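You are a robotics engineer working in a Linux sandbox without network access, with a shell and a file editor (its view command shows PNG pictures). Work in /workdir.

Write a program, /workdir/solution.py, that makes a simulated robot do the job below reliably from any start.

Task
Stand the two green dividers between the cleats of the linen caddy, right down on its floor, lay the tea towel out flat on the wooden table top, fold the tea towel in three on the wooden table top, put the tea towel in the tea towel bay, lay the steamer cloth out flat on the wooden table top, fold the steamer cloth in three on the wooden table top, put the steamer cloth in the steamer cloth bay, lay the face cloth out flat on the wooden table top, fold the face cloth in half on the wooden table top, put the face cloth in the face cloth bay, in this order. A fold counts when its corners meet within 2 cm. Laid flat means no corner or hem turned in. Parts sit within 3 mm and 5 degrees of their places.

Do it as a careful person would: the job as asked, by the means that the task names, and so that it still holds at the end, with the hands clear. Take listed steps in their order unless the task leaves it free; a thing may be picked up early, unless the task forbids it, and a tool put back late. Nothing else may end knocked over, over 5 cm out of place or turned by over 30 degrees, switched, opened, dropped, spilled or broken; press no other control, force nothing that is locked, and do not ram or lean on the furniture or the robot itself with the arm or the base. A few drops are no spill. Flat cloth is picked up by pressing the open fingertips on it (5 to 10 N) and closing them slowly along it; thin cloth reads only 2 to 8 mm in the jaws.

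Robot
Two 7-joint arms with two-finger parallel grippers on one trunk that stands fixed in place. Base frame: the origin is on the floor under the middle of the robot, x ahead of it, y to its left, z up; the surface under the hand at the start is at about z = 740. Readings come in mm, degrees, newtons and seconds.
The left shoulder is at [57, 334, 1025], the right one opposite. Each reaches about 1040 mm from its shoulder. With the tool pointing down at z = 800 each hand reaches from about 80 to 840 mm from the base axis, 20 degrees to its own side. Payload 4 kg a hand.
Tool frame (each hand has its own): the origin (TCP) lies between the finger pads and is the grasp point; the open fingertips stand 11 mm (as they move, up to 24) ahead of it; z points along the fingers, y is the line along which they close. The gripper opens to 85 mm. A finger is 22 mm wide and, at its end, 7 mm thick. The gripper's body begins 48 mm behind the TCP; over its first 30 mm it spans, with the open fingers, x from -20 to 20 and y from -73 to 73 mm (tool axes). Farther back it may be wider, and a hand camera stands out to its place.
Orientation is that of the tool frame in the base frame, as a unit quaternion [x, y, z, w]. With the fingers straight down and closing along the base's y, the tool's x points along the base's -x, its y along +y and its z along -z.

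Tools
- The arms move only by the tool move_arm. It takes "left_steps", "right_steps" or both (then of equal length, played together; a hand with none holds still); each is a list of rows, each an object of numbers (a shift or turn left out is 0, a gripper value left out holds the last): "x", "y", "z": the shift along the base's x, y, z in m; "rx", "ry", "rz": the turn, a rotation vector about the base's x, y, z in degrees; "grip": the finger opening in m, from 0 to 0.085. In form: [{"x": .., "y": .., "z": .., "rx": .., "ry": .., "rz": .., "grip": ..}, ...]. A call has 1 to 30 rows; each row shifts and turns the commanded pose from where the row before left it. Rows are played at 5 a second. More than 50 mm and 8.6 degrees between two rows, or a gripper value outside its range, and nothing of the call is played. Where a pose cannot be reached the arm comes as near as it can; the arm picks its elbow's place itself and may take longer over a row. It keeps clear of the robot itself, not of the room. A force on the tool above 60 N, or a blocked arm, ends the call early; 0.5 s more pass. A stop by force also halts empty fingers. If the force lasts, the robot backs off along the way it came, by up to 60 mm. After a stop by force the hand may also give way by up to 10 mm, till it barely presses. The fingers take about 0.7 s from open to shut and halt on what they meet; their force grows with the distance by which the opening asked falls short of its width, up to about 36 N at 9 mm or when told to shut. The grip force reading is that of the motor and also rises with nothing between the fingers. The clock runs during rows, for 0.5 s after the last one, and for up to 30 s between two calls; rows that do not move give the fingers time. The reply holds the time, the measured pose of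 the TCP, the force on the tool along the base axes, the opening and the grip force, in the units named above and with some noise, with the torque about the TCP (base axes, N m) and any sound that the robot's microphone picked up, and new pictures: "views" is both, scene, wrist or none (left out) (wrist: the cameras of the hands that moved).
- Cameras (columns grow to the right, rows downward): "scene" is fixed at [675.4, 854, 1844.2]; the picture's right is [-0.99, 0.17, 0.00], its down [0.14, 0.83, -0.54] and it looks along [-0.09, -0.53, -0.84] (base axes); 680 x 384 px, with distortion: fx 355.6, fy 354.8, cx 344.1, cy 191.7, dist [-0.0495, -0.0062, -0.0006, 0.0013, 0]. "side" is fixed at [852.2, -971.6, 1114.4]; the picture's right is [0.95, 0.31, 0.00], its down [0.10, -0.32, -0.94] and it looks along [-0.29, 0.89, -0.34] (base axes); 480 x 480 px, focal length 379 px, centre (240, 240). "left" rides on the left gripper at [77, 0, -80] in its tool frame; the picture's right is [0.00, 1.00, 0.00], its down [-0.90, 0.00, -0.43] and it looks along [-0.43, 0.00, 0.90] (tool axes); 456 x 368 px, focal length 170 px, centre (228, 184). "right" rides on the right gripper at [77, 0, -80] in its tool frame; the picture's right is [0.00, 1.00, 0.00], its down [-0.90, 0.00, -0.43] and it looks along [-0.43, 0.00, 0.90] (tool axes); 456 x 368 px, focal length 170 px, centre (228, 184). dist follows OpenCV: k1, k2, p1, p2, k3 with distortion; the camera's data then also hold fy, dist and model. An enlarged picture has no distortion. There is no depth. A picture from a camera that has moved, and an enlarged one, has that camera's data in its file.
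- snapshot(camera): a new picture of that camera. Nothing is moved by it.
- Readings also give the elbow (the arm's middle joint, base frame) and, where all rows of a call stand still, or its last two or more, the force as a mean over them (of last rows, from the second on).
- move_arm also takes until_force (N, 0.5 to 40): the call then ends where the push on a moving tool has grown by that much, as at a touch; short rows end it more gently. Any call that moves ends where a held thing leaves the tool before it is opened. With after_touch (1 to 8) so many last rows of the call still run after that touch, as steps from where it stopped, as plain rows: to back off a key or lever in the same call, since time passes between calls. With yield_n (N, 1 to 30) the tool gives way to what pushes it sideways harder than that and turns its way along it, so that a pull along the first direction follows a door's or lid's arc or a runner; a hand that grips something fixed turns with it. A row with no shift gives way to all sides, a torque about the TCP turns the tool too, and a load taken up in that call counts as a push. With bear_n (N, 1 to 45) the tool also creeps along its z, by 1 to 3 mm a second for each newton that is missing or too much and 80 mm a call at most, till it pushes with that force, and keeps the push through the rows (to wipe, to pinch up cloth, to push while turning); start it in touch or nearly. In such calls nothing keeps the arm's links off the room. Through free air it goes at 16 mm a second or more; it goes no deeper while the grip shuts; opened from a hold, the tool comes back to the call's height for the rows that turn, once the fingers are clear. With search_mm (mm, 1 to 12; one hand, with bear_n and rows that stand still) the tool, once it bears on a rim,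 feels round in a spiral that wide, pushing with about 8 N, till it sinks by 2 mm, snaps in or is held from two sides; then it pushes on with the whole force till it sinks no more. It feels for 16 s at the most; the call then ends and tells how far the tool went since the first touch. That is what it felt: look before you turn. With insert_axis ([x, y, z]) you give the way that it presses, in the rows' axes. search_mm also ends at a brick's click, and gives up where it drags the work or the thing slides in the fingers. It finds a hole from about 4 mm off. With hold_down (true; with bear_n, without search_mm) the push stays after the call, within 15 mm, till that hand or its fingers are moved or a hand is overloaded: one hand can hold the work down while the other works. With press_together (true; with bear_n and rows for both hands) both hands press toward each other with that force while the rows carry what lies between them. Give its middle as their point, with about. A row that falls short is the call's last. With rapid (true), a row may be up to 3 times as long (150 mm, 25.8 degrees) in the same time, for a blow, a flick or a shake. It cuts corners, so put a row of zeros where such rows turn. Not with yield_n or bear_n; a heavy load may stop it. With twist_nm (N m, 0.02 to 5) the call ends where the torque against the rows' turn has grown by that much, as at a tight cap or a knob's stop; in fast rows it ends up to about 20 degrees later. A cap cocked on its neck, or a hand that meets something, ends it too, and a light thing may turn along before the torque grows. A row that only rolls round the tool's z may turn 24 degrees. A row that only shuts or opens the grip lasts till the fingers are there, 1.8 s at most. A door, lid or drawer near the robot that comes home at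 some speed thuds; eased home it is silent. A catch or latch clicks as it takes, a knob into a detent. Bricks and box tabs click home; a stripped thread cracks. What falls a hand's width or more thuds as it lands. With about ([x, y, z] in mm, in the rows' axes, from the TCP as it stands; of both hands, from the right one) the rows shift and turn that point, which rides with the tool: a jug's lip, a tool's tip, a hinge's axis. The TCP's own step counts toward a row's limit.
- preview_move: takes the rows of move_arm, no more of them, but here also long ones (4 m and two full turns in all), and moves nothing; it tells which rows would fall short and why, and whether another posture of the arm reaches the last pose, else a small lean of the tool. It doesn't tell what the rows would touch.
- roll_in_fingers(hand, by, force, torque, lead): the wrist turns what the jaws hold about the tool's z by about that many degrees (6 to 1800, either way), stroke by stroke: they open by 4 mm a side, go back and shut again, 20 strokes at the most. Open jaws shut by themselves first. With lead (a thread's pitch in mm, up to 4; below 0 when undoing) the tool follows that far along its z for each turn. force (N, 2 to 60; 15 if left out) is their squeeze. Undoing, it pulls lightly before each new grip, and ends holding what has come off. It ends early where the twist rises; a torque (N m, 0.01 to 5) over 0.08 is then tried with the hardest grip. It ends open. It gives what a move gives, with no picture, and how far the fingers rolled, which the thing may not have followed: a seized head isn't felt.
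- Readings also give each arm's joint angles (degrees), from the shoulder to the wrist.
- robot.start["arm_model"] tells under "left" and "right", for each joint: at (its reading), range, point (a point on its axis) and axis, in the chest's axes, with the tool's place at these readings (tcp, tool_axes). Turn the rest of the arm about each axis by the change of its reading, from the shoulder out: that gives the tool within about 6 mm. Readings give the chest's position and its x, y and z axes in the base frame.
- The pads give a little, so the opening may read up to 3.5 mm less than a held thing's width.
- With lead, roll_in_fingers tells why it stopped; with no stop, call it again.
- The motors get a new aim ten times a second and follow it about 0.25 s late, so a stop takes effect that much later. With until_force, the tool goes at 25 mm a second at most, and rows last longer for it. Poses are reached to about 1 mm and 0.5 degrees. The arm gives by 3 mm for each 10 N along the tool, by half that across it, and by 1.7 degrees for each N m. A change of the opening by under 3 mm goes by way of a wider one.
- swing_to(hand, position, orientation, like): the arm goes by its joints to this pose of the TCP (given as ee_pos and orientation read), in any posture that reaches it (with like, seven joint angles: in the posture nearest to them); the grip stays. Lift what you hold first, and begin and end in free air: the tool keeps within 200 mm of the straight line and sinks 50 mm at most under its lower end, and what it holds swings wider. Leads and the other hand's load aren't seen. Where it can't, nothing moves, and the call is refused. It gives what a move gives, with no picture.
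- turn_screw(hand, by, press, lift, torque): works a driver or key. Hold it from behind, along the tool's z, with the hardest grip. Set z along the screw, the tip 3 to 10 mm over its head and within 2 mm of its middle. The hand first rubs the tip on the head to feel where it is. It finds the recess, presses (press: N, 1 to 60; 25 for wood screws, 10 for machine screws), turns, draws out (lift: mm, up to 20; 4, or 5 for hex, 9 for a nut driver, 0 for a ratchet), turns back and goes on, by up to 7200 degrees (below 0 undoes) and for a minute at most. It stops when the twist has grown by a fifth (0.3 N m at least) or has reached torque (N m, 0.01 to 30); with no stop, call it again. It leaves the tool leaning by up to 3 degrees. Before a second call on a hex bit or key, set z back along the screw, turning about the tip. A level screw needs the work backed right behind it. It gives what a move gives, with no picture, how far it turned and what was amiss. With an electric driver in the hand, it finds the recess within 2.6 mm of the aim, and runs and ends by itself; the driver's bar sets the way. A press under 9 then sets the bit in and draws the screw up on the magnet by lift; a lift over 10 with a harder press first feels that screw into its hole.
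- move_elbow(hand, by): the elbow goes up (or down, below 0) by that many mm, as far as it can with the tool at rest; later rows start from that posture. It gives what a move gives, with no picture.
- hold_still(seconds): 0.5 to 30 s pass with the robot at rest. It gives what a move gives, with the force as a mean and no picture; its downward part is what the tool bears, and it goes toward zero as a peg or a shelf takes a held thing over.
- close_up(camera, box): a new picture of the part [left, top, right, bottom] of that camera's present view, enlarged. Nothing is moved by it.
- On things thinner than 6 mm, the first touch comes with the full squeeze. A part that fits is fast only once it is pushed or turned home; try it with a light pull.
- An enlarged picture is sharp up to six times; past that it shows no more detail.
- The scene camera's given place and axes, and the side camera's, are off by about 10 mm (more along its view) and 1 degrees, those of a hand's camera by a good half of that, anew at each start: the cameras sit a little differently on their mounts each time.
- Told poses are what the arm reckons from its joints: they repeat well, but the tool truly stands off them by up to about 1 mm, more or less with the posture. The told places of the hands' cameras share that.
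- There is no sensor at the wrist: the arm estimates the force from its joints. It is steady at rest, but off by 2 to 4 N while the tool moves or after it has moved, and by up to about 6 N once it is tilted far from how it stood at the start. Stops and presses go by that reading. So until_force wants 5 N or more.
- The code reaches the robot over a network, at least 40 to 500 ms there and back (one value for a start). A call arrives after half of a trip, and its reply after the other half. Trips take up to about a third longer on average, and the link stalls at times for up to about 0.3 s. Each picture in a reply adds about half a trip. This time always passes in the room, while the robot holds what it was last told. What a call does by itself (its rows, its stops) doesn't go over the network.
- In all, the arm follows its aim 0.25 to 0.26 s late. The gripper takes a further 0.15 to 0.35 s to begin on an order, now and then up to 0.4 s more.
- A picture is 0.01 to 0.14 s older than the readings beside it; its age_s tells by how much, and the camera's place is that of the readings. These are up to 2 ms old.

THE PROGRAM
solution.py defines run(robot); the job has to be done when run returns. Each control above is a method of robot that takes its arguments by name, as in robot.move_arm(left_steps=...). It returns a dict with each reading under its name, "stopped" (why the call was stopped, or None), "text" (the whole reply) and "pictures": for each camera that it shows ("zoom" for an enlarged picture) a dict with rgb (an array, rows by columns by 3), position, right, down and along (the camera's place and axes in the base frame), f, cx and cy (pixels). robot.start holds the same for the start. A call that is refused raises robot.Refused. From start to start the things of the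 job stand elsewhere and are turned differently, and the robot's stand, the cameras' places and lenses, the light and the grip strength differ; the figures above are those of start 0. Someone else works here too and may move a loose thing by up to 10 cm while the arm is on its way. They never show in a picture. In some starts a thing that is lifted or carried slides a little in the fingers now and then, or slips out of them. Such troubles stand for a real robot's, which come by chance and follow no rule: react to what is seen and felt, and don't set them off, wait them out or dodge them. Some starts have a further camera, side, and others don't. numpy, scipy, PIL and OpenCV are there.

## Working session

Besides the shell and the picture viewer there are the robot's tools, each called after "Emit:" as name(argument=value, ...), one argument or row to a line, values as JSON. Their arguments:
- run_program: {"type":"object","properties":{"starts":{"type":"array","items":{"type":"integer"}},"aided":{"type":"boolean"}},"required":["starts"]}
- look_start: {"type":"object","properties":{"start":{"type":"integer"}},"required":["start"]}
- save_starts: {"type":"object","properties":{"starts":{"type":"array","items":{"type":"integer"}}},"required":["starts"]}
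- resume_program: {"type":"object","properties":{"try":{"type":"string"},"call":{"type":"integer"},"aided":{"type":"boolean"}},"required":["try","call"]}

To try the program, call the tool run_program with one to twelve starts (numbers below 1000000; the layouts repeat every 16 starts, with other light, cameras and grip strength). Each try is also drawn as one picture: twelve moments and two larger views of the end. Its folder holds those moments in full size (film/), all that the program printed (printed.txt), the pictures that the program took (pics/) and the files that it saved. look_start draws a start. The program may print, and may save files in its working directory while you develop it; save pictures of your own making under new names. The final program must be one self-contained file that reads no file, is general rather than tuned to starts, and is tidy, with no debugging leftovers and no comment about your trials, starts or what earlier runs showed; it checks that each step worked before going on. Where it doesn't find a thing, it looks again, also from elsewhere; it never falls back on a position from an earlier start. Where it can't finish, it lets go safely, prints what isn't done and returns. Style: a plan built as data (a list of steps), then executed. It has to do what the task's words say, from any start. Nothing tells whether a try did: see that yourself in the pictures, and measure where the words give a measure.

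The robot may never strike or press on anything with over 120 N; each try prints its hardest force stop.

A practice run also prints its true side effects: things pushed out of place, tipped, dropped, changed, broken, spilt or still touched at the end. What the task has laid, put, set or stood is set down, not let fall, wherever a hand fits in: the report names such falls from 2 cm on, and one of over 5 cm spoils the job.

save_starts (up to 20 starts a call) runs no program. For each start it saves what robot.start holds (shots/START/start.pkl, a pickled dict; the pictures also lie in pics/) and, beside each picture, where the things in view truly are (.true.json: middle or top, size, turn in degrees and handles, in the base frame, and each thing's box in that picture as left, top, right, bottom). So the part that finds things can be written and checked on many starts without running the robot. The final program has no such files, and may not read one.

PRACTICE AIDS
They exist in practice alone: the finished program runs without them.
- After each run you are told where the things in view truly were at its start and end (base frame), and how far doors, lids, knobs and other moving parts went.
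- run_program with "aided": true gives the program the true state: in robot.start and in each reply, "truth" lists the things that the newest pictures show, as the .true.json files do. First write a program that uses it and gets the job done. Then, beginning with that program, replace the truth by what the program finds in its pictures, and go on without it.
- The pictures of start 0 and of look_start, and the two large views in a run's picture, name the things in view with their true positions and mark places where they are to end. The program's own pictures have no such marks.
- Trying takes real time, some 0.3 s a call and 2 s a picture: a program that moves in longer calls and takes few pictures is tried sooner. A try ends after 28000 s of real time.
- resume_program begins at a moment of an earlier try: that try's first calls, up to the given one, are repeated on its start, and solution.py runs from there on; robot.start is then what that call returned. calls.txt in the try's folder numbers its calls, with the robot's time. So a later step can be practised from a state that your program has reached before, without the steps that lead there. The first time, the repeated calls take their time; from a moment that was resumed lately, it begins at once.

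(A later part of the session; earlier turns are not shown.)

```bash
cd /workdir; ls; wc -l dev/p[0-9]_*.py solution.py; cat mk.sh; cat /tmp/smoke.py
```

```text
__pycache__
dev
dump.py
mk.sh
pics
runs
shots
solution.py
start0
    58 dev/p0_head.py
   202 dev/p1_arms.py
   179 dev/p2_view.py
   205 dev/p3_bench.py
   256 dev/p4_dividers.py
   145 dev/p5_shape.py
   205 dev/p6_grip.py
   392 dev/p7_cloth.py
    38 dev/p8_plan.py
  1806 solution.py
  3486 total
#!/bin/sh
cd /workdir; rm -rf /tmp/var; mkdir /tmp/var; F=""; for f in "$@"; do F="$F dev/$f.py"; done; cat dev/p[0-9]_*.py dev/dbg.py $F > solution.py; python3 -m py_compile solution.py && wc -l solution.py
exec(open('/workdir/dev/an5.py').read().split("if __name__=='__main__':\n  for f")[0])
has_moved=lambda *a: False
for k,i,fn in ((67,15,'hang_by_hem'),(67,28,'hang_by_hem'),(67,1,'hang_by_tip'),(72,19,'hang_by_hem'),(64,4,'turn_over'),(67,7,'fold'),(67,24,'fold'),(69,9,'fold')):
    d=pickle.load(open('/workdir/runs/043_start%d/looks.pkl'%k,'rb'))[i]; cl,s=shape_of(d); b=bench_for(d,k); b.history={cl:[]}; m=b.robot._r; m.mingap=m.minslack=1e9
    t=time.time(); c=m.st['clock']
    if fn=='fold':
        g=folding_grip(b,cl,s); say(fn,g and (g[0].cost,g[1]),time.time()-t); continue
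    r=globals()[fn](b,cl,s); say(fn,r,round(m.mingap),round(m.minslack),round(m.st['clock']-c),round(time.time()-t,1))
```

```bash
cd /workdir; cat dev/p0_head.py dev/p1_arms.py
```

```text
"""Fit the dividers into the linen caddy, then flatten, fold and stow three cloths."""
import itertools
import math
from collections import Counter, namedtuple
from functools import cached_property

import cv2
import numpy as np
from scipy.ndimage import gaussian_filter1d, minimum_filter1d
from scipy.optimize import least_squares
from scipy.spatial.transform import Rotation

HANDS = ("left", "right")
UP = np.array([0.0, 0.0, 1.0])


class Trouble(Exception):
    """A step did not work out as planned."""


class Undone(Trouble):
    """A cloth is no longer flat or folded, so its steps start over."""


def unit(v):
    v = np.asarray(v, float)
    return v / max(np.linalg.norm(v), 1e-9)


def length(v):
    return float(np.linalg.norm(v))


def across(v):
    """The plane vector v turned a quarter to the left."""
    return np.array([-v[1], v[0]])


def at(xy, z):
    return np.array([xy[0], xy[1], z], float)


def heading(v):
    return math.degrees(math.atan2(v[1], v[0]))


def bearing(degrees):
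    return np.array([math.cos(math.radians(degrees)), math.sin(math.radians(degrees))])


def turned(v, degrees):
    cos, sin = bearing(degrees)
    return cos * v + sin * across(v)


def wrap(degrees, period=360.0):
    return (degrees + period / 2) % period - period / 2


# ---------------------------------------------------------------- arms

Pose = namedtuple("Pose", "pos rot grip", defaults=(None, None, None))

WRIST_TO_TCP = 309.5
UPPER_ARM, FOREARM, ARM_RADIUS = 421.0, 314.5, 60.0
TIP = 24.0
HAND_BALLS = np.array([(0, 20, -2, 20), (0, -20, -2, 20), (0, 34, -55, 32), (0, -34, -55, 32), (0, 0, -120, 50), (82, 0, -85, 30),
                       (60, 0, -185, 36), (-55, 0, -125, 30), (0, 0, -200, 50), (0, 0, -255, 50)], float)
BODY_RADII = np.r_[HAND_BALLS[:, 3], np.full(9, ARM_RADIUS)]


def tool(yaw=0.0, pitch=0.0, roll=0.0):
    """Fingers down, camera on the side that yaw points to; pitch swings the fingertips to that side, roll to the left."""
    return Rotation.from_euler("ZYX", [yaw, -pitch, 180.0 + roll], degrees=True)


def yaw_of(pose):
    return heading(pose.rot.apply([0, -1, 0])) - 90


def slant(rot):
    """How far the fingers point off straight down, in radians."""
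    return math.acos(min(-rot.apply(UP)[2], 1))


def tips_of(pose):
    return pose.pos + TIP * pose.rot.apply(UP)


def raised(pose, height, grip=None):
    return Pose(pose.pos + height * UP, pose.rot, grip)


def pivoted(pose, point, axis, degrees):
    """The pose turned about an axis through a point."""
    turn = Rotation.from_rotvec(degrees * np.asarray(axis), degrees=True)
    return Pose(point + turn.apply(pose.pos - point), turn * pose.rot, pose.grip)


def shifted(pose, shift):
    return pose._replace(pos=pose.pos + shift)


def between(start, end, share):
    turn = (end.rot * start.rot.inv()).as_rotvec()
    return Pose(start.pos + share * (end.pos - start.pos), Rotation.from_rotvec(share * turn) * start.rot)


def balls(pose):
    """Centres of the balls that enclose a hand."""
    return pose.pos + pose.rot.apply(HAND_BALLS[:, :3])


def room(one, other):
    """The least room between two arms, given as the centres of their balls at the same moments."""
    return float((np.linalg.norm(one[:, :, None] - other[:, None], axis=-1) - BODY_RADII[:, None] - BODY_RADII).min())


class Arms:
    """Moves both arms through absolute poses and knows what they can reach."""

    def __init__(self, robot):
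        self.robot = robot
        self.state = dict(robot.start)
        self.model = robot.start["arm_model"]
        self.chest = np.array(robot.start["chest position"], float)
        self.shoulder = {h: self.chest + self.model[h]["point"][1] for h in HANDS}
        self.aim = {h: self.measured(h) for h in HANDS}
        self.grip = {h: self.opening(h) for h in HANDS}

    def measured(self, hand):
        return Pose(np.array(self.state[hand + "_ee_pos"], float), Rotation.from_quat(self.state[hand + "_orientation"]))

    def opening(self, hand):
        return self.state[hand + "_opening"]

    def holds(self, hand):
        return self.grip[hand] == 0 and self.opening(hand) > 0.5

    def force(self, hand):
        return np.array(self.state[hand + "_force"], float)

    def azimuth(self, hand, place):
        return heading(place[:2] - self.shoulder[hand][:2])

    def limb(self, hand, pose):
        """The places of the elbow, held up, and of the wrist."""
        span = pose.pos - WRIST_TO_TCP * pose.rot.apply(UP) - self.shoulder[hand]
        along = (UPPER_ARM ** 2 - FOREARM ** 2 + span @ span) / (2 * length(span))
        upward = unit(UP - unit(span)[2] * unit(span))
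        elbow = along * unit(span) + math.sqrt(max(UPPER_ARM ** 2 - along ** 2, 0)) * upward
        return self.shoulder[hand] + elbow, self.shoulder[hand] + span

    def slack(self, hand, pose):
        """Room left before the pose is out of reach with the elbow up, in mm or degrees; below 0 if it is."""
        (camera_side, _, fingers), (elbow, wrist) = pose.rot.as_matrix().T, self.limb(hand, pose)
        reach = length(wrist - self.shoulder[hand])
        sideways = at(across(bearing(self.azimuth(hand, wrist))), 0)
        wrist_bend = math.degrees(math.acos(np.clip(unit(wrist - elbow) @ fingers, -1, 1)))
        twist = math.degrees(math.atan2(camera_side @ sideways, camera_side @ np.cross(fingers, sideways)))
        return min(715 - reach, reach - 265, 108 - wrist_bend, 155 - abs(twist))

    def body(self, hand, pose):
        """Centres of the balls that enclose a hand and its arm."""
        elbow, wrist = self.limb(hand, pose)
        return np.r_[balls(pose), np.linspace(wrist, elbow, 6), np.linspace(elbow, self.shoulder[hand], 7)[1:4]]

    def sweep(self, hand, poses):
        """The balls of an arm at three moments of each leg of a path."""
        return np.array([self.body(hand, between(*leg, share)) for leg in itertools.pairwise(poses) for share in (1 / 3, 2 / 3, 1)])

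    def gap(self, poses):
        """The room between the two arms with their hands in these poses."""
        return room(*(self.body(hand, pose)[None] for hand, pose in poses.items()))

    def path_gap(self, paths):
        """The least room between the arms while both hands run through their poses in step."""
        return room(*(self.sweep(hand, poses) for hand, poses in paths.items()))

    def forward(self, hand, joints):
        """Tool pose and Jacobian for joint angles in degrees."""
        model = self.model[hand]
        rot, shift, axes, points = np.eye(3), np.zeros(3), [], []
        for axis, point, turn in zip(np.array(model["axis"]), np.array(model["point"]), np.radians(joints - model["at"])):
            axes.append(rot @ axis)
            points.append(rot @ point + shift)
            step = Rotation.from_rotvec(unit(axis) * turn).as_matrix()
            rot, shift = rot @ step, shift + rot @ (point - step @ point)
        tcp = rot @ model["tcp"] + shift
        jacobian = np.vstack([np.cross(axes, tcp - points).T / 300, np.transpose(axes)])
        return Pose(tcp + self.chest, Rotation.from_matrix(rot @ np.transpose(model["tool_axes"]))), jacobian

    def posture(self, hand, pose):
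        """Joint angles that reach the pose with the elbow straight up."""
        joints = np.array([-heading(pose.pos - self.shoulder[hand]), 25, 0, 85, 0, 60, 0], float)
        if self.model[hand]["axis"][0][2] > 0:
            joints[0] *= -1
        free = [0, 1, 3, 4, 5, 6]
        for _ in range(60):
            now, jacobian = self.forward(hand, joints)
            error = np.r_[(pose.pos - now.pos) / 300, (pose.rot * now.rot.inv()).as_rotvec()]
            if length(error) < 1e-3:
                break
            j = jacobian[:, free]
            joints[free] += np.clip(np.degrees(j.T @ np.linalg.solve(j @ j.T + 0.003 * np.eye(6), error)), -15, 15)
        return wrap(joints)

    def swing(self, hand, pose):
        """Go to the pose by the joints, ending with the elbow up."""
        self.state.update(self.robot.swing_to(hand=hand, position=pose.pos.tolist(), orientation=pose.rot.as_quat().tolist(),
                                              like=self.posture(hand, pose).tolist()))
        self.aim[hand] = self.measured(hand)

    def rows(self, paths, speed, rapid):
        """Rows that take the hands through their waypoints in step; leaves aim at the ends."""
        shift_limit, turn_limit = (149.0, 25.0) if rapid else (49.5, 8.4)
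        rows = {h: [] for h in paths}
        for leg in itertools.zip_longest(*paths.values(), fillvalue=Pose()):
            changes = {}
            for hand, goal in zip(paths, leg):
                start = self.aim[hand]
                end = Pose(start.pos if goal.pos is None else goal.pos, start.rot if goal.rot is None else goal.rot)
                changes[hand] = (end.pos - start.pos, (end.rot * start.rot.inv()).as_rotvec(degrees=True), goal.grip)
                self.aim[hand] = end
            count = max(1, *(math.ceil(max(length(shift) / min(speed / 5, shift_limit), length(turn) / turn_limit) - 1e-6)
                             for shift, turn, _ in changes.values()))
            for hand, (shift, turn, grip) in changes.items():
                row = dict(zip(("x", "y", "z", "rx", "ry", "rz"), (np.r_[shift / 1000, turn] / count).tolist()))
                if grip is not None:
                    row["grip"], self.grip[hand] = grip / 1000, grip
                rows[hand] += [row] * count
        return rows

    def move(self, paths, speed=250.0, **options):
        """Follow a pose or a list of poses with each hand named; tells whether they all arrived."""
        paths = {h: [p] if isinstance(p, Pose) else list(p) for h, p in paths.items()}
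        rapid = speed > 250
        if rapid:
            options["rapid"] = True
        rows = self.rows(paths, speed, rapid)
        for first in range(0, max(map(len, rows.values())), 30):
            reply = self.robot.move_arm(**{h + "_steps": r[first:first + 30] for h, r in rows.items()}, **options)
            self.state.update(reply)
            if reply["stopped"] or "out of reach" in reply["text"]:
                break
        astray = any(length(self.measured(hand).pos - self.aim[hand].pos) > 20 for hand in paths) and "bear_n" not in options
        self.aim.update({hand: self.measured(hand) for hand in paths})
        return not (reply["stopped"] or "out of reach" in reply["text"] or astray)

    def go(self, paths, speed=250.0):
        """A move that has to arrive."""
        if not self.move(paths, speed):
            raise Trouble("the arm did not get there: %s" % (self.state["stopped"] or "out of reach"))

    def settle(self, hand, pose):
        """Close in on a pose as exactly as the arm allows."""
        for _ in range(3):
            self.go({hand: [pose, Pose()]}, 100)
            if length(self.aim[hand].pos - pose.pos) < 0.7:
                break
```

```bash
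cd /workdir; cat dev/p2_view.py dev/p3_bench.py
```

```text
# ---------------------------------------------------------------- pictures

HAND_OUTLINE = [(0.0, 0.66), (0.42, 0.66), (0.28, 0.42), (0.26, 0.12), (0.56, 0.12), (0.92, 0.42), (1.6, 0.62), (1.6, 1.3), (0.0, 1.3)]

WOOD, PINE, GREEN, BLUE, PINK, GREY = range(6)
COLOURS = np.array([(0.29, -0.24, 0.0), (0.13, -0.42, 0.10), (-0.33, -0.30, -0.08),
                    (-0.28, 0.25, 0.0), (0.38, 0.09, 0.08), (0.01, -0.01, 0.14)], np.float32)


def disc(radius):
    return cv2.getStructuringElement(cv2.MORPH_ELLIPSE, (2 * round(radius) + 1,) * 2)


def morph(mask, operation, radius):
    return cv2.morphologyEx(mask.astype(np.uint8), operation, disc(radius)) > 0


def blobs(mask):
    """The connected parts of a mask, largest first."""
    _, labels, stats, _ = cv2.connectedComponentsWithStats(mask.astype(np.uint8))
    return (labels == 1 + k for k in np.argsort(-stats[1:, cv2.CC_STAT_AREA]))


def nearest(values, centres):
    return np.argmin([((values - centre) ** 2).sum(-1) for centre in centres], 0)


class Box(namedtuple("Box", "centre angle size")):
    """A rectangle on the table; its first size runs along the heading angle."""

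    def point(self, local):
        along = bearing(self.angle)
        return self.centre + np.asarray(local, float) @ [along, across(along)]

    def local(self, xy):
        along = bearing(self.angle)
        return (xy - self.centre) @ np.transpose([along, across(along)])

    def holds(self, xy, margin=0.0):
        return np.all(np.abs(self.local(xy)) < np.array(self.size) / 2 + margin, axis=-1)

    def corners(self, margin=0.0):
        return self.point(np.array([(-1, -1), (1, -1), (1, 1), (-1, 1)]) * (np.array(self.size) / 2 + margin))


class View:
    """One picture with the geometry of its hand camera; mount is the correction of the camera's told place."""

    def __init__(self, picture, mount, opening=85.0):
        self.picture, self.opening = picture, opening
        told = Rotation.from_matrix(np.transpose([picture[k] for k in ("right", "down", "along")]))
        self.axes = (told * Rotation.from_rotvec(mount[3:], degrees=True)).as_matrix()
        self.eye = picture["position"] + told.apply(mount[:3])
        self.focal = picture["f"]
        self.centre = np.array([picture["cx"], picture["cy"]]) - 0.5

    def pixels(self, points):
        local = (np.asarray(points, float) - self.eye) @ self.axes
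        return local[..., :2] / np.maximum(local[..., 2:], 1.0) * self.focal + self.centre

    def on_level(self, pixels, z):
        slopes = (np.asarray(pixels, float) - self.centre) / self.focal
        rays = np.concatenate([slopes, np.ones_like(slopes[..., :1])], -1) @ self.axes.T
        return (self.eye + rays * (z - self.eye[2]) / rays[..., 2:])[..., :2]

    def clear_part(self):
        """The pixels that the hand's own fingers do not cover."""
        clear = np.ones(self.picture["rgb"].shape[:2], np.uint8)
        outline = np.array(HAND_OUTLINE if self.opening > 80 else [(0.0, 0.08), (0.56, 0.08), *HAND_OUTLINE[5:]])
        for side in (1, -1):
            cv2.fillPoly(clear, [np.int32(outline * (side, 1) * self.focal + self.centre)], 0)
        return cv2.erode(clear, disc(1), borderValue=0)


class Plan:
    """A view redrawn as a map of one level: rows run along x, columns along y."""

    def __init__(self, view, low, high, z, cell=1.0):
        self.view, self.low, self.z, self.cell = view, np.array(low, float), z, cell
        xs, ys = (np.arange(a, b, cell) for a, b in zip(low, high))
        grid = np.stack(np.broadcast_arrays(xs[:, None], ys[None, :], z), -1)
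        where = view.pixels(grid).astype(np.float32)
        self.rgb = cv2.remap(view.picture["rgb"], where, None, cv2.INTER_CUBIC)
        self.seen = cv2.remap(view.clear_part(), where, None, cv2.INTER_NEAREST) > 0

    def xy(self, cells):
        """Base-frame places of (column, row) cells."""
        return self.low + np.asarray(cells, float)[..., ::-1] * self.cell

    def cells(self, xy):
        return ((np.asarray(xy, float) - self.low) / self.cell)[..., ::-1]

    def places(self, mask):
        return self.xy(np.argwhere(mask)[:, ::-1])

    def inside(self, polygon):
        return cv2.fillPoly(np.zeros(self.seen.shape, np.uint8), [np.int32(np.round(self.cells(polygon)))], 1) > 0

    def sample(self, image, xy):
        return cv2.remap(image.astype(np.float32), self.cells(xy).astype(np.float32), None, cv2.INTER_LINEAR)

    @cached_property
    def classes(self):
        """The nearest of COLOURS for each cell, -1 where unseen; the colours adapt to the light of this picture."""
        logs = np.log(cv2.GaussianBlur(self.rgb.astype(np.float32), (0, 0), 0.8) + 4)
        colour = np.stack([logs[..., 0] - logs[..., 1], logs[..., 2] - logs[..., 1], 0.25 * (logs.mean(-1) - 4.6)], -1)
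        sample, centres = colour[self.seen][::17], COLOURS.copy()
        for _ in range(3):
            labels = nearest(sample, centres)
            for k in range(len(centres)):
                if (labels == k).sum() * self.cell ** 2 > 300:
                    centres[k] = COLOURS[k] + np.clip(np.median(sample[labels == k], 0) - COLOURS[k], -0.09, 0.09)
        return np.where(self.seen, nearest(colour, centres), -1)

    def fit(self, image, box, patches, reaches):
        """Shift and turn a box until its patches (middle, size) frame bright parts of the image; also tells the share of each side that fits."""
        points, normals = [], []
        for (middle, size), axis, side in itertools.product(patches, (0, 1), (-1, 1)):
            normal = side * np.eye(2)[axis]
            for share in np.linspace(-0.35, 0.35, 9):
                points.append(middle + (normal / 2 + share * np.eye(2)[1 - axis]) * size)
                normals.append(normal)
        points, normals = np.array(points), np.array(normals)
        terms = np.c_[normals, np.radians(points[:, 0] * normals[:, 1] - points[:, 1] * normals[:, 0]), np.abs(normals)]
        for reach in reaches:
            steps = np.arange(-reach, reach + 0.1, 0.5)
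            profiles = self.sample(cv2.GaussianBlur(image.astype(np.float32), (0, 0), 1.0), box.point(points[:, None] + steps[:, None] * normals[:, None]))
            fall = -np.gradient(profiles, axis=1)
            weights = np.maximum(fall - 0.6 * fall.max(1, keepdims=True), 0) + 1e-9
            offsets = weights @ steps / weights.sum(1)
            result = least_squares(lambda change: terms @ change - offsets, np.zeros(5), loss="soft_l1", f_scale=0.5)
            box = box._replace(centre=box.point(result.x[:2]), angle=box.angle + result.x[2])
        fits = (np.abs(result.fun) < 1.2) & (fall.max(1) > 0.25 * np.median(fall.max(1))) & (np.abs(result.x[3:]).max() < 4.5)
        return box, fits.reshape(len(patches), 4, -1).mean((0, 2))

    def grain(self):
        grey = np.log(self.rgb.astype(np.float32).sum(-1) + 30)
        return cv2.GaussianBlur(grey, (0, 0), 1.0) - cv2.GaussianBlur(grey, (0, 0), 5.0)


def grain_matches(one, other, surface, search):
    """Places in two plans of equal extent at which the same patch of wood grain shows."""
    half = 20
    grains = [p.grain() for p in (one, other)]
    bare = [cv2.erode(np.uint8(morph(np.isin(p.classes, surface), cv2.MORPH_CLOSE, 2)), np.ones((2 * half + 15,) * 2), borderValue=0) for p in (one, other)]
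    room = half + search
    pairs = []
    for r, c in itertools.product(*(range(room, n - room, half) for n in one.seen.shape)):
        if bare[0][r, c] and bare[1][r, c]:
            fit = cv2.matchTemplate(grains[1][r - room:r + room, c - room:c + room], grains[0][r - half:r + half, c - half:c + half], cv2.TM_CCOEFF_NORMED)
            _, best, _, (u, v) = cv2.minMaxLoc(fit)
            if best > 0.5 and 0 < u < 2 * search and 0 < v < 2 * search:
                peak = [(a - b) / (2 * (a + b - 2 * best) - 1e-9) for a, b in (fit[v, [u - 1, u + 1]], fit[[v - 1, v + 1], u])]
                pairs.append([(c, r), (c + u - search + peak[0], r + v - search + peak[1])])
    return one.xy(np.reshape(pairs, (-1, 2, 2)) - 0.5)


def camera_mount(pictures, low, high, z, surface):
    """The correction of a hand camera's place that makes the table look the same in all these pictures."""
    mount = np.zeros(6)
    for search in (22, 4):
        plans = [Plan(View(p, mount), low, high, z, 1.3) for p in pictures]
        links = []
        for pair in itertools.combinations(range(len(plans)), 2):
            places = grain_matches(plans[pair[0]], plans[pair[1]], surface, search)
            links.append([(k, plans[k].view.pixels(np.insert(places[:, side], 2, z, 1))) for side, k in enumerate(pair)])

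        def misfit(trial):
            views = [View(p, trial) for p in pictures]
            gaps = [views[i].on_level(a, z) - views[j].on_level(b, z) for (i, a), (j, b) in links]
            return np.r_[np.concatenate(gaps).ravel(), trial / (6, 6, 6, 0.7, 0.7, 0.7)]

        for scale in (5.0, 1.0):
            mount = least_squares(misfit, mount, loss="cauchy", f_scale=scale, x_scale=(6, 6, 6, 1, 1, 1)).x
    if (np.abs(misfit(mount)) < 1).sum() < 120:
        raise Trouble("too little of the table shows to true the hand camera on it")
    return mount


# ---------------------------------------------------------------- the table and the caddy

CADDY_SIZE, CADDY_FLOOR, CADDY_RIM, CLEAT_HEIGHT = (481.0, 316.0), 6.0, 45.0, 33.0
DIVIDER_TOP, DIVIDER_HEIGHT = np.array([298.0, 12.0]), 43.0
SLOTS = {"far": 68.5, "near": -61.5}
Marks = namedtuple("Marks", "colour height patches")
LABELS = Marks(GREY, CADDY_FLOOR, [(np.array([along, 0.0]), np.array([32.0, 150.0])) for along in (-149.3, 3.6, 153.1)])
SEATED_DIVIDERS = Marks(GREEN, CADDY_FLOOR + DIVIDER_HEIGHT, [(np.array([along, 0.0]), DIVIDER_TOP[::-1]) for along in SLOTS.values()])
ROOM = ((130.0, -620.0), (1100.0, 1020.0))
COUNTER_CORNER = (40.0, 265.0)
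CAMERA = (77.0, 0.0, -80.0)


def find_table(plans):
    """The near right and far left corners of the wooden top in plans of equal extent."""
    wood = np.sum([p.classes == WOOD for p in plans], 0) > 0.5 * np.sum([p.seen for p in plans], 0)
    top = next(blobs(morph(wood, cv2.MORPH_OPEN, 4)), None)
    if top is None or top.sum() * plans[0].cell ** 2 < 1e5:
        raise Trouble("no wooden table top in view")
    rows, columns = (np.flatnonzero(top.sum(axis) * plans[0].cell > 70) for axis in (1, 0))
    return plans[0].xy((columns[0], rows[0])), plans[0].xy((columns[-1], rows[-1]))


def find_caddy(view, z, marks):
    """The caddy, placed by the white labels on its floor or by the dividers in it; None if they do not show."""
    plan = Plan(view, *ROOM, z + marks.height, 3.0)
    marked = np.float32(plan.classes == marks.colour)
    ground = np.float32(plan.classes == PINE if marks is LABELS else plan.seen & (plan.classes != marks.colour))
    best = (0.0, None)
    for angle in range(-18, 19, 2):
        inner, border = np.zeros((2, 151, 151), np.float32)
        for middle, size in marks.patches:
            patch = Box(turned(middle, angle), angle, size)
            for stencil, margin in ((inner, 0), (border, 15)):
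                cv2.fillPoly(stencil, [np.int32(patch.corners(margin)[:, ::-1] / plan.cell + 75.5)], 1)
        border -= inner
        score = cv2.filter2D(marked, -1, inner / inner.sum()) * cv2.filter2D(ground, -1, border / border.sum())
        _, peak, _, cell = cv2.minMaxLoc(score)
        if peak > best[0]:
            best = (peak, Box(plan.xy(cell), angle, CADDY_SIZE))
    if best[0] < (0.25 if marks is LABELS else 0.45):
        return None
    plan = Plan(view, best[1].centre - 240, best[1].centre + 240, z + marks.height, 0.8)
    if marks is LABELS:
        caddy, shares = plan.fit(plan.rgb[..., 2], best[1], marks.patches, (7, 4, 3))
        return caddy if shares.mean() > 0.55 else None
    return plan.fit(plan.classes == GREEN, best[1], marks.patches, (14, 12))[0]


class Bench:
    """Knows the table and the caddy, and takes the hands and their cameras about over them."""

    def __init__(self, robot):
        self.robot = robot
        self.arms = Arms(robot)
        self.mount = {hand: np.zeros(6) for hand in HANDS}
        self.z = 740.0
        self.low, self.high = np.array(ROOM)
        self.caddy = None
        self.last_lay, self.history = {}, {}
        self.places, self.folds, self.seated = {}, {}, set()
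        self.misses, self.doubted = [], np.zeros(2)

    def stances(self, hand, tips, yaw, grip=None, level=False, pitch=0.0):
        """The poses with the fingertips here, the nearest to this yaw and pitch first; level keeps both tips equally high."""
        axis = at(across(bearing(yaw if level else self.arms.azimuth(hand, tips))), 0)
        for lean in sorted(range(-32, 33 if tips[2] < self.z + 60 else 57, 4), key=abs):
            rot = Rotation.from_rotvec(-lean * axis, degrees=True) * tool(yaw, pitch)
            pose = Pose(tips + 11 * math.sin(slant(rot)) * UP - TIP * rot.apply(UP), rot, grip)
            if self.arms.slack(hand, pose) > 0 and self.clear(pose):
                yield pose

    def stance(self, hand, tips, yaw, grip=None, level=False, pitch=0.0):
        return next(self.stances(hand, tips, yaw, grip, level, pitch), None)

    def within_reach(self, hand, pose):
        """The pose itself, or one that leans enough to put the fingertips in the same place."""
        return pose if self.arms.slack(hand, pose) > -8 else self.stance(hand, tips_of(pose), yaw_of(pose), pose.grip) or pose

    def clear(self, pose):
        """Whether the hand's body stays off the table and off the counter at the table's near left corner."""
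        (x, y, z), radius = balls(pose)[2:].T, HAND_BALLS[2:, 3]
        at_counter = (x - radius < self.low[0] + COUNTER_CORNER[0]) & (y + radius > self.high[1] - COUNTER_CORNER[1])
        return not np.any(at_counter & (z - radius < self.z + 260) | (z - radius < self.z + 15))

    def on_table(self, xy, margin):
        """Whether a place is on the table and this far from the caddy."""
        return bool(np.all((self.low + 4 < xy) & (xy < self.high - 4))) and not self.caddy.holds(xy, margin)

    def approach(self, hand, goal, height):
        """Waypoints from where the hand is, not lower than this height on the way, to the goal."""
        start = self.arms.aim[hand]
        height = min(height, max(start.pos[2], goal.pos[2]) + length((goal.pos - start.pos)[:2]) / 2)
        first = self.within_reach(hand, raised(start, max(height - start.pos[2], 0)))
        last = self.within_reach(hand, raised(goal, max(height - goal.pos[2], 0), goal.grip))
        twists = [wrap(yaw_of(p) - self.arms.azimuth(hand, p.pos)) for p in (start, goal)]
        middle = between(first, last, 0.5)
        if abs(twists[0] - twists[1]) > 140 or self.arms.slack(hand, middle) < 0:
            tips = tips_of(middle)
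            middle = self.stance(hand, tips, self.arms.azimuth(hand, tips) + np.mean(twists)) or middle
        return [start, first, middle._replace(grip=goal.grip), last, goal]

    def travel(self, goals, height=120.0):
        """Take hands through free air to these poses, together or in turn so that they keep apart."""
        routes = {hand: self.approach(hand, goal, self.z + height) for hand, goal in goals.items()}
        for order in ([list(goals)], [[h] for h in goals], [[h] for h in reversed(goals)]):
            now, gaps = dict(self.arms.aim), []
            for group in order:
                gaps.append(self.arms.path_gap({h: routes[h] if h in group else [now[h]] * 5 for h in HANDS}))
                now.update({h: goals[h] for h in group})
            if min(gaps) > min(0.0, self.arms.gap(self.arms.aim) - 1):
                for group in order:
                    self.arms.go({hand: routes[hand][1:] for hand in group})
                return
        if all(length(self.arms.aim[h].pos - self.rest(h).pos) < 10 for h in HANDS):
            raise Trouble("the hands would meet")
        self.arms.go({hand: self.approach(hand, self.rest(hand), self.z + height)[1:] for hand in HANDS})
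        self.travel(goals, height)

    def rest(self, hand):
        """A pose in which the hand is out of the other's way."""
        side = self.caddy.centre[1] + (-20 if hand == "right" else 680)
        return Pose(np.array([self.caddy.centre[0] - 40, side, self.z + 230]), tool(0, 10))

    def camera_over(self, hand, xy, height, yaw=0.0, pitch=5.0):
        """A pose with the hand's camera this high over a place, or as near to it as the arm reaches."""
        outward = bearing(self.arms.azimuth(hand, xy))
        for nudge, lean in itertools.product((0, -40, 40, -80, 80, -140, 140, -220, -320, -450), (0, 7, -7, 14, 21, 28)):
            rot = Rotation.from_rotvec(-lean * at(across(outward), 0), degrees=True) * tool(yaw, pitch)
            pose = Pose(at(xy + nudge * outward, self.z + height) - rot.apply(CAMERA), rot, 85.0)
            if self.arms.slack(hand, pose) > 0 and self.clear(pose):
                return pose
        raise Trouble("no place to look from")

    def view(self, hand, around=None):
        """A new picture of the hand's camera, enlarged to these points if any are given."""
        if around is None:
            return View(self.robot.snapshot(camera=hand)["pictures"][hand], self.mount[hand], self.arms.opening(hand))
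        pose = self.arms.measured(hand)
        slopes = (around - pose.pos - pose.rot.apply(CAMERA)) @ pose.rot.apply([(0, 1, 0), (-0.9, 0, -0.43), (-0.43, 0, 0.9)]).T
        pixels = slopes[:, :2] / slopes[:, 2:] * 170 + (228, 184)
        half = min(max(np.ptp(pixels, axis=0) / (456, 368)) / 2 + 0.02, 0.5) * np.array([456, 368])
        middle = np.clip((pixels.min(0) + pixels.max(0)) / 2, half, (456, 368) - half)
        box = [round(v) for v in (*(middle - half), *(middle + half))]
        return View(self.robot.close_up(camera=hand, box=box)["pictures"]["zoom"], self.mount[hand])

    def survey(self):
        """Find the table and the caddy, and true each hand camera on pictures from several sides."""
        starts = {"left": (520, 400), "right": (520, -250)}
        for hand in HANDS:
            self.arms.swing(hand, Pose(at(starts[hand], self.z + 390), tool(0, 18)))
        views = {hand: [self.view(hand)] for hand in HANDS}
        self.low, self.high = find_table([Plan(views[h][0], *ROOM, self.z, 4.0) for h in HANDS])
        self.caddy = find_caddy(views["right"][0], self.z, LABELS)
        if self.caddy is None:
            self.search_caddy(LABELS)
        centres = {"left": self.caddy.centre + (20, 640), "right": self.caddy.centre}
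        for offset, height, yaw, pitch in (((20, 60), 330, 75, 15), ((-90, 0), 300, 0, 25), ((70, -60), 310, -75, 15)):
            self.travel({hand: self.camera_over(hand, centres[hand] + offset, height, yaw, pitch) for hand in HANDS})
            for hand in HANDS:
                views[hand].append(self.view(hand))
        self.feel_table(Plan(views["left"][2], self.low, self.high, self.z, 4.0))
        floor = self.caddy.corners(20)
        areas = {"left": ((self.low[0], floor[:, 1].max()), self.high, self.z, (WOOD,)),
                 "right": (floor.min(0), floor.max(0), self.z + CADDY_FLOOR, (PINE, GREY))}
        for hand in HANDS:
            self.mount[hand] = camera_mount([v.picture for v in views[hand]], *areas[hand])
        self.low, self.high = find_table([Plan(View(v.picture, self.mount[h]), *ROOM, self.z, 4.0) for h in HANDS for v in views[h]])

    def feel_table(self, plan):
        """Touch a bare spot of the table to learn its height."""
        room = cv2.distanceTransform(np.pad(np.uint8(plan.classes == WOOD), 1), cv2.DIST_L2, 3)[1:-1, 1:-1] * plan.cell
        spots = plan.places(room > min(70, 0.8 * room.max()))
        spot = spots[np.argmin(np.linalg.norm(spots - self.arms.aim["left"].pos[:2], axis=1))]
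        above = self.stance("left", at(spot, self.z + 22), yaw_of(self.arms.aim["left"]), 0.0)
        self.travel({"left": above})
        if self.arms.move({"left": raised(above, -50)}, 25, until_force=7):
            raise Trouble("the table is not where it seemed")
        self.z = tips_of(self.arms.measured("left"))[2]
        self.arms.go({"left": raised(above, 150)})

    def search_caddy(self, marks):
        """Look for the caddy with the right hand, from more than one place if need be; gives the view that shows it."""
        first = self.caddy.centre if self.caddy else np.array([560.0, -200.0])
        for offset, height, yaw in (((0, 0), 340, 90), ((0, 0), 450, 0), ((0, 120), 480, 0), ((0, -120), 480, 0)):
            self.travel({"right": self.camera_over("right", first + offset, height, yaw, 8)})
            view = self.view("right")
            caddy = find_caddy(view, self.z, marks)
            if caddy:
                self.caddy = caddy
                return view
        raise Trouble("the caddy is not to be found")

    def free_hands(self):
        """Set down whatever is still held, and lift the hands."""
        for hand in HANDS:
            now = self.arms.aim[hand]
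            if self.arms.holds(hand):
                self.arms.move({hand: raised(now, self.z - tips_of(now)[2])}, 25, until_force=8)
                self.arms.move({hand: Pose(grip=30.0)})
            now = self.arms.aim[hand]
            if tips_of(now)[2] < self.z + 60:
                self.arms.move({hand: self.within_reach(hand, raised(now, 70))}, 120)
```

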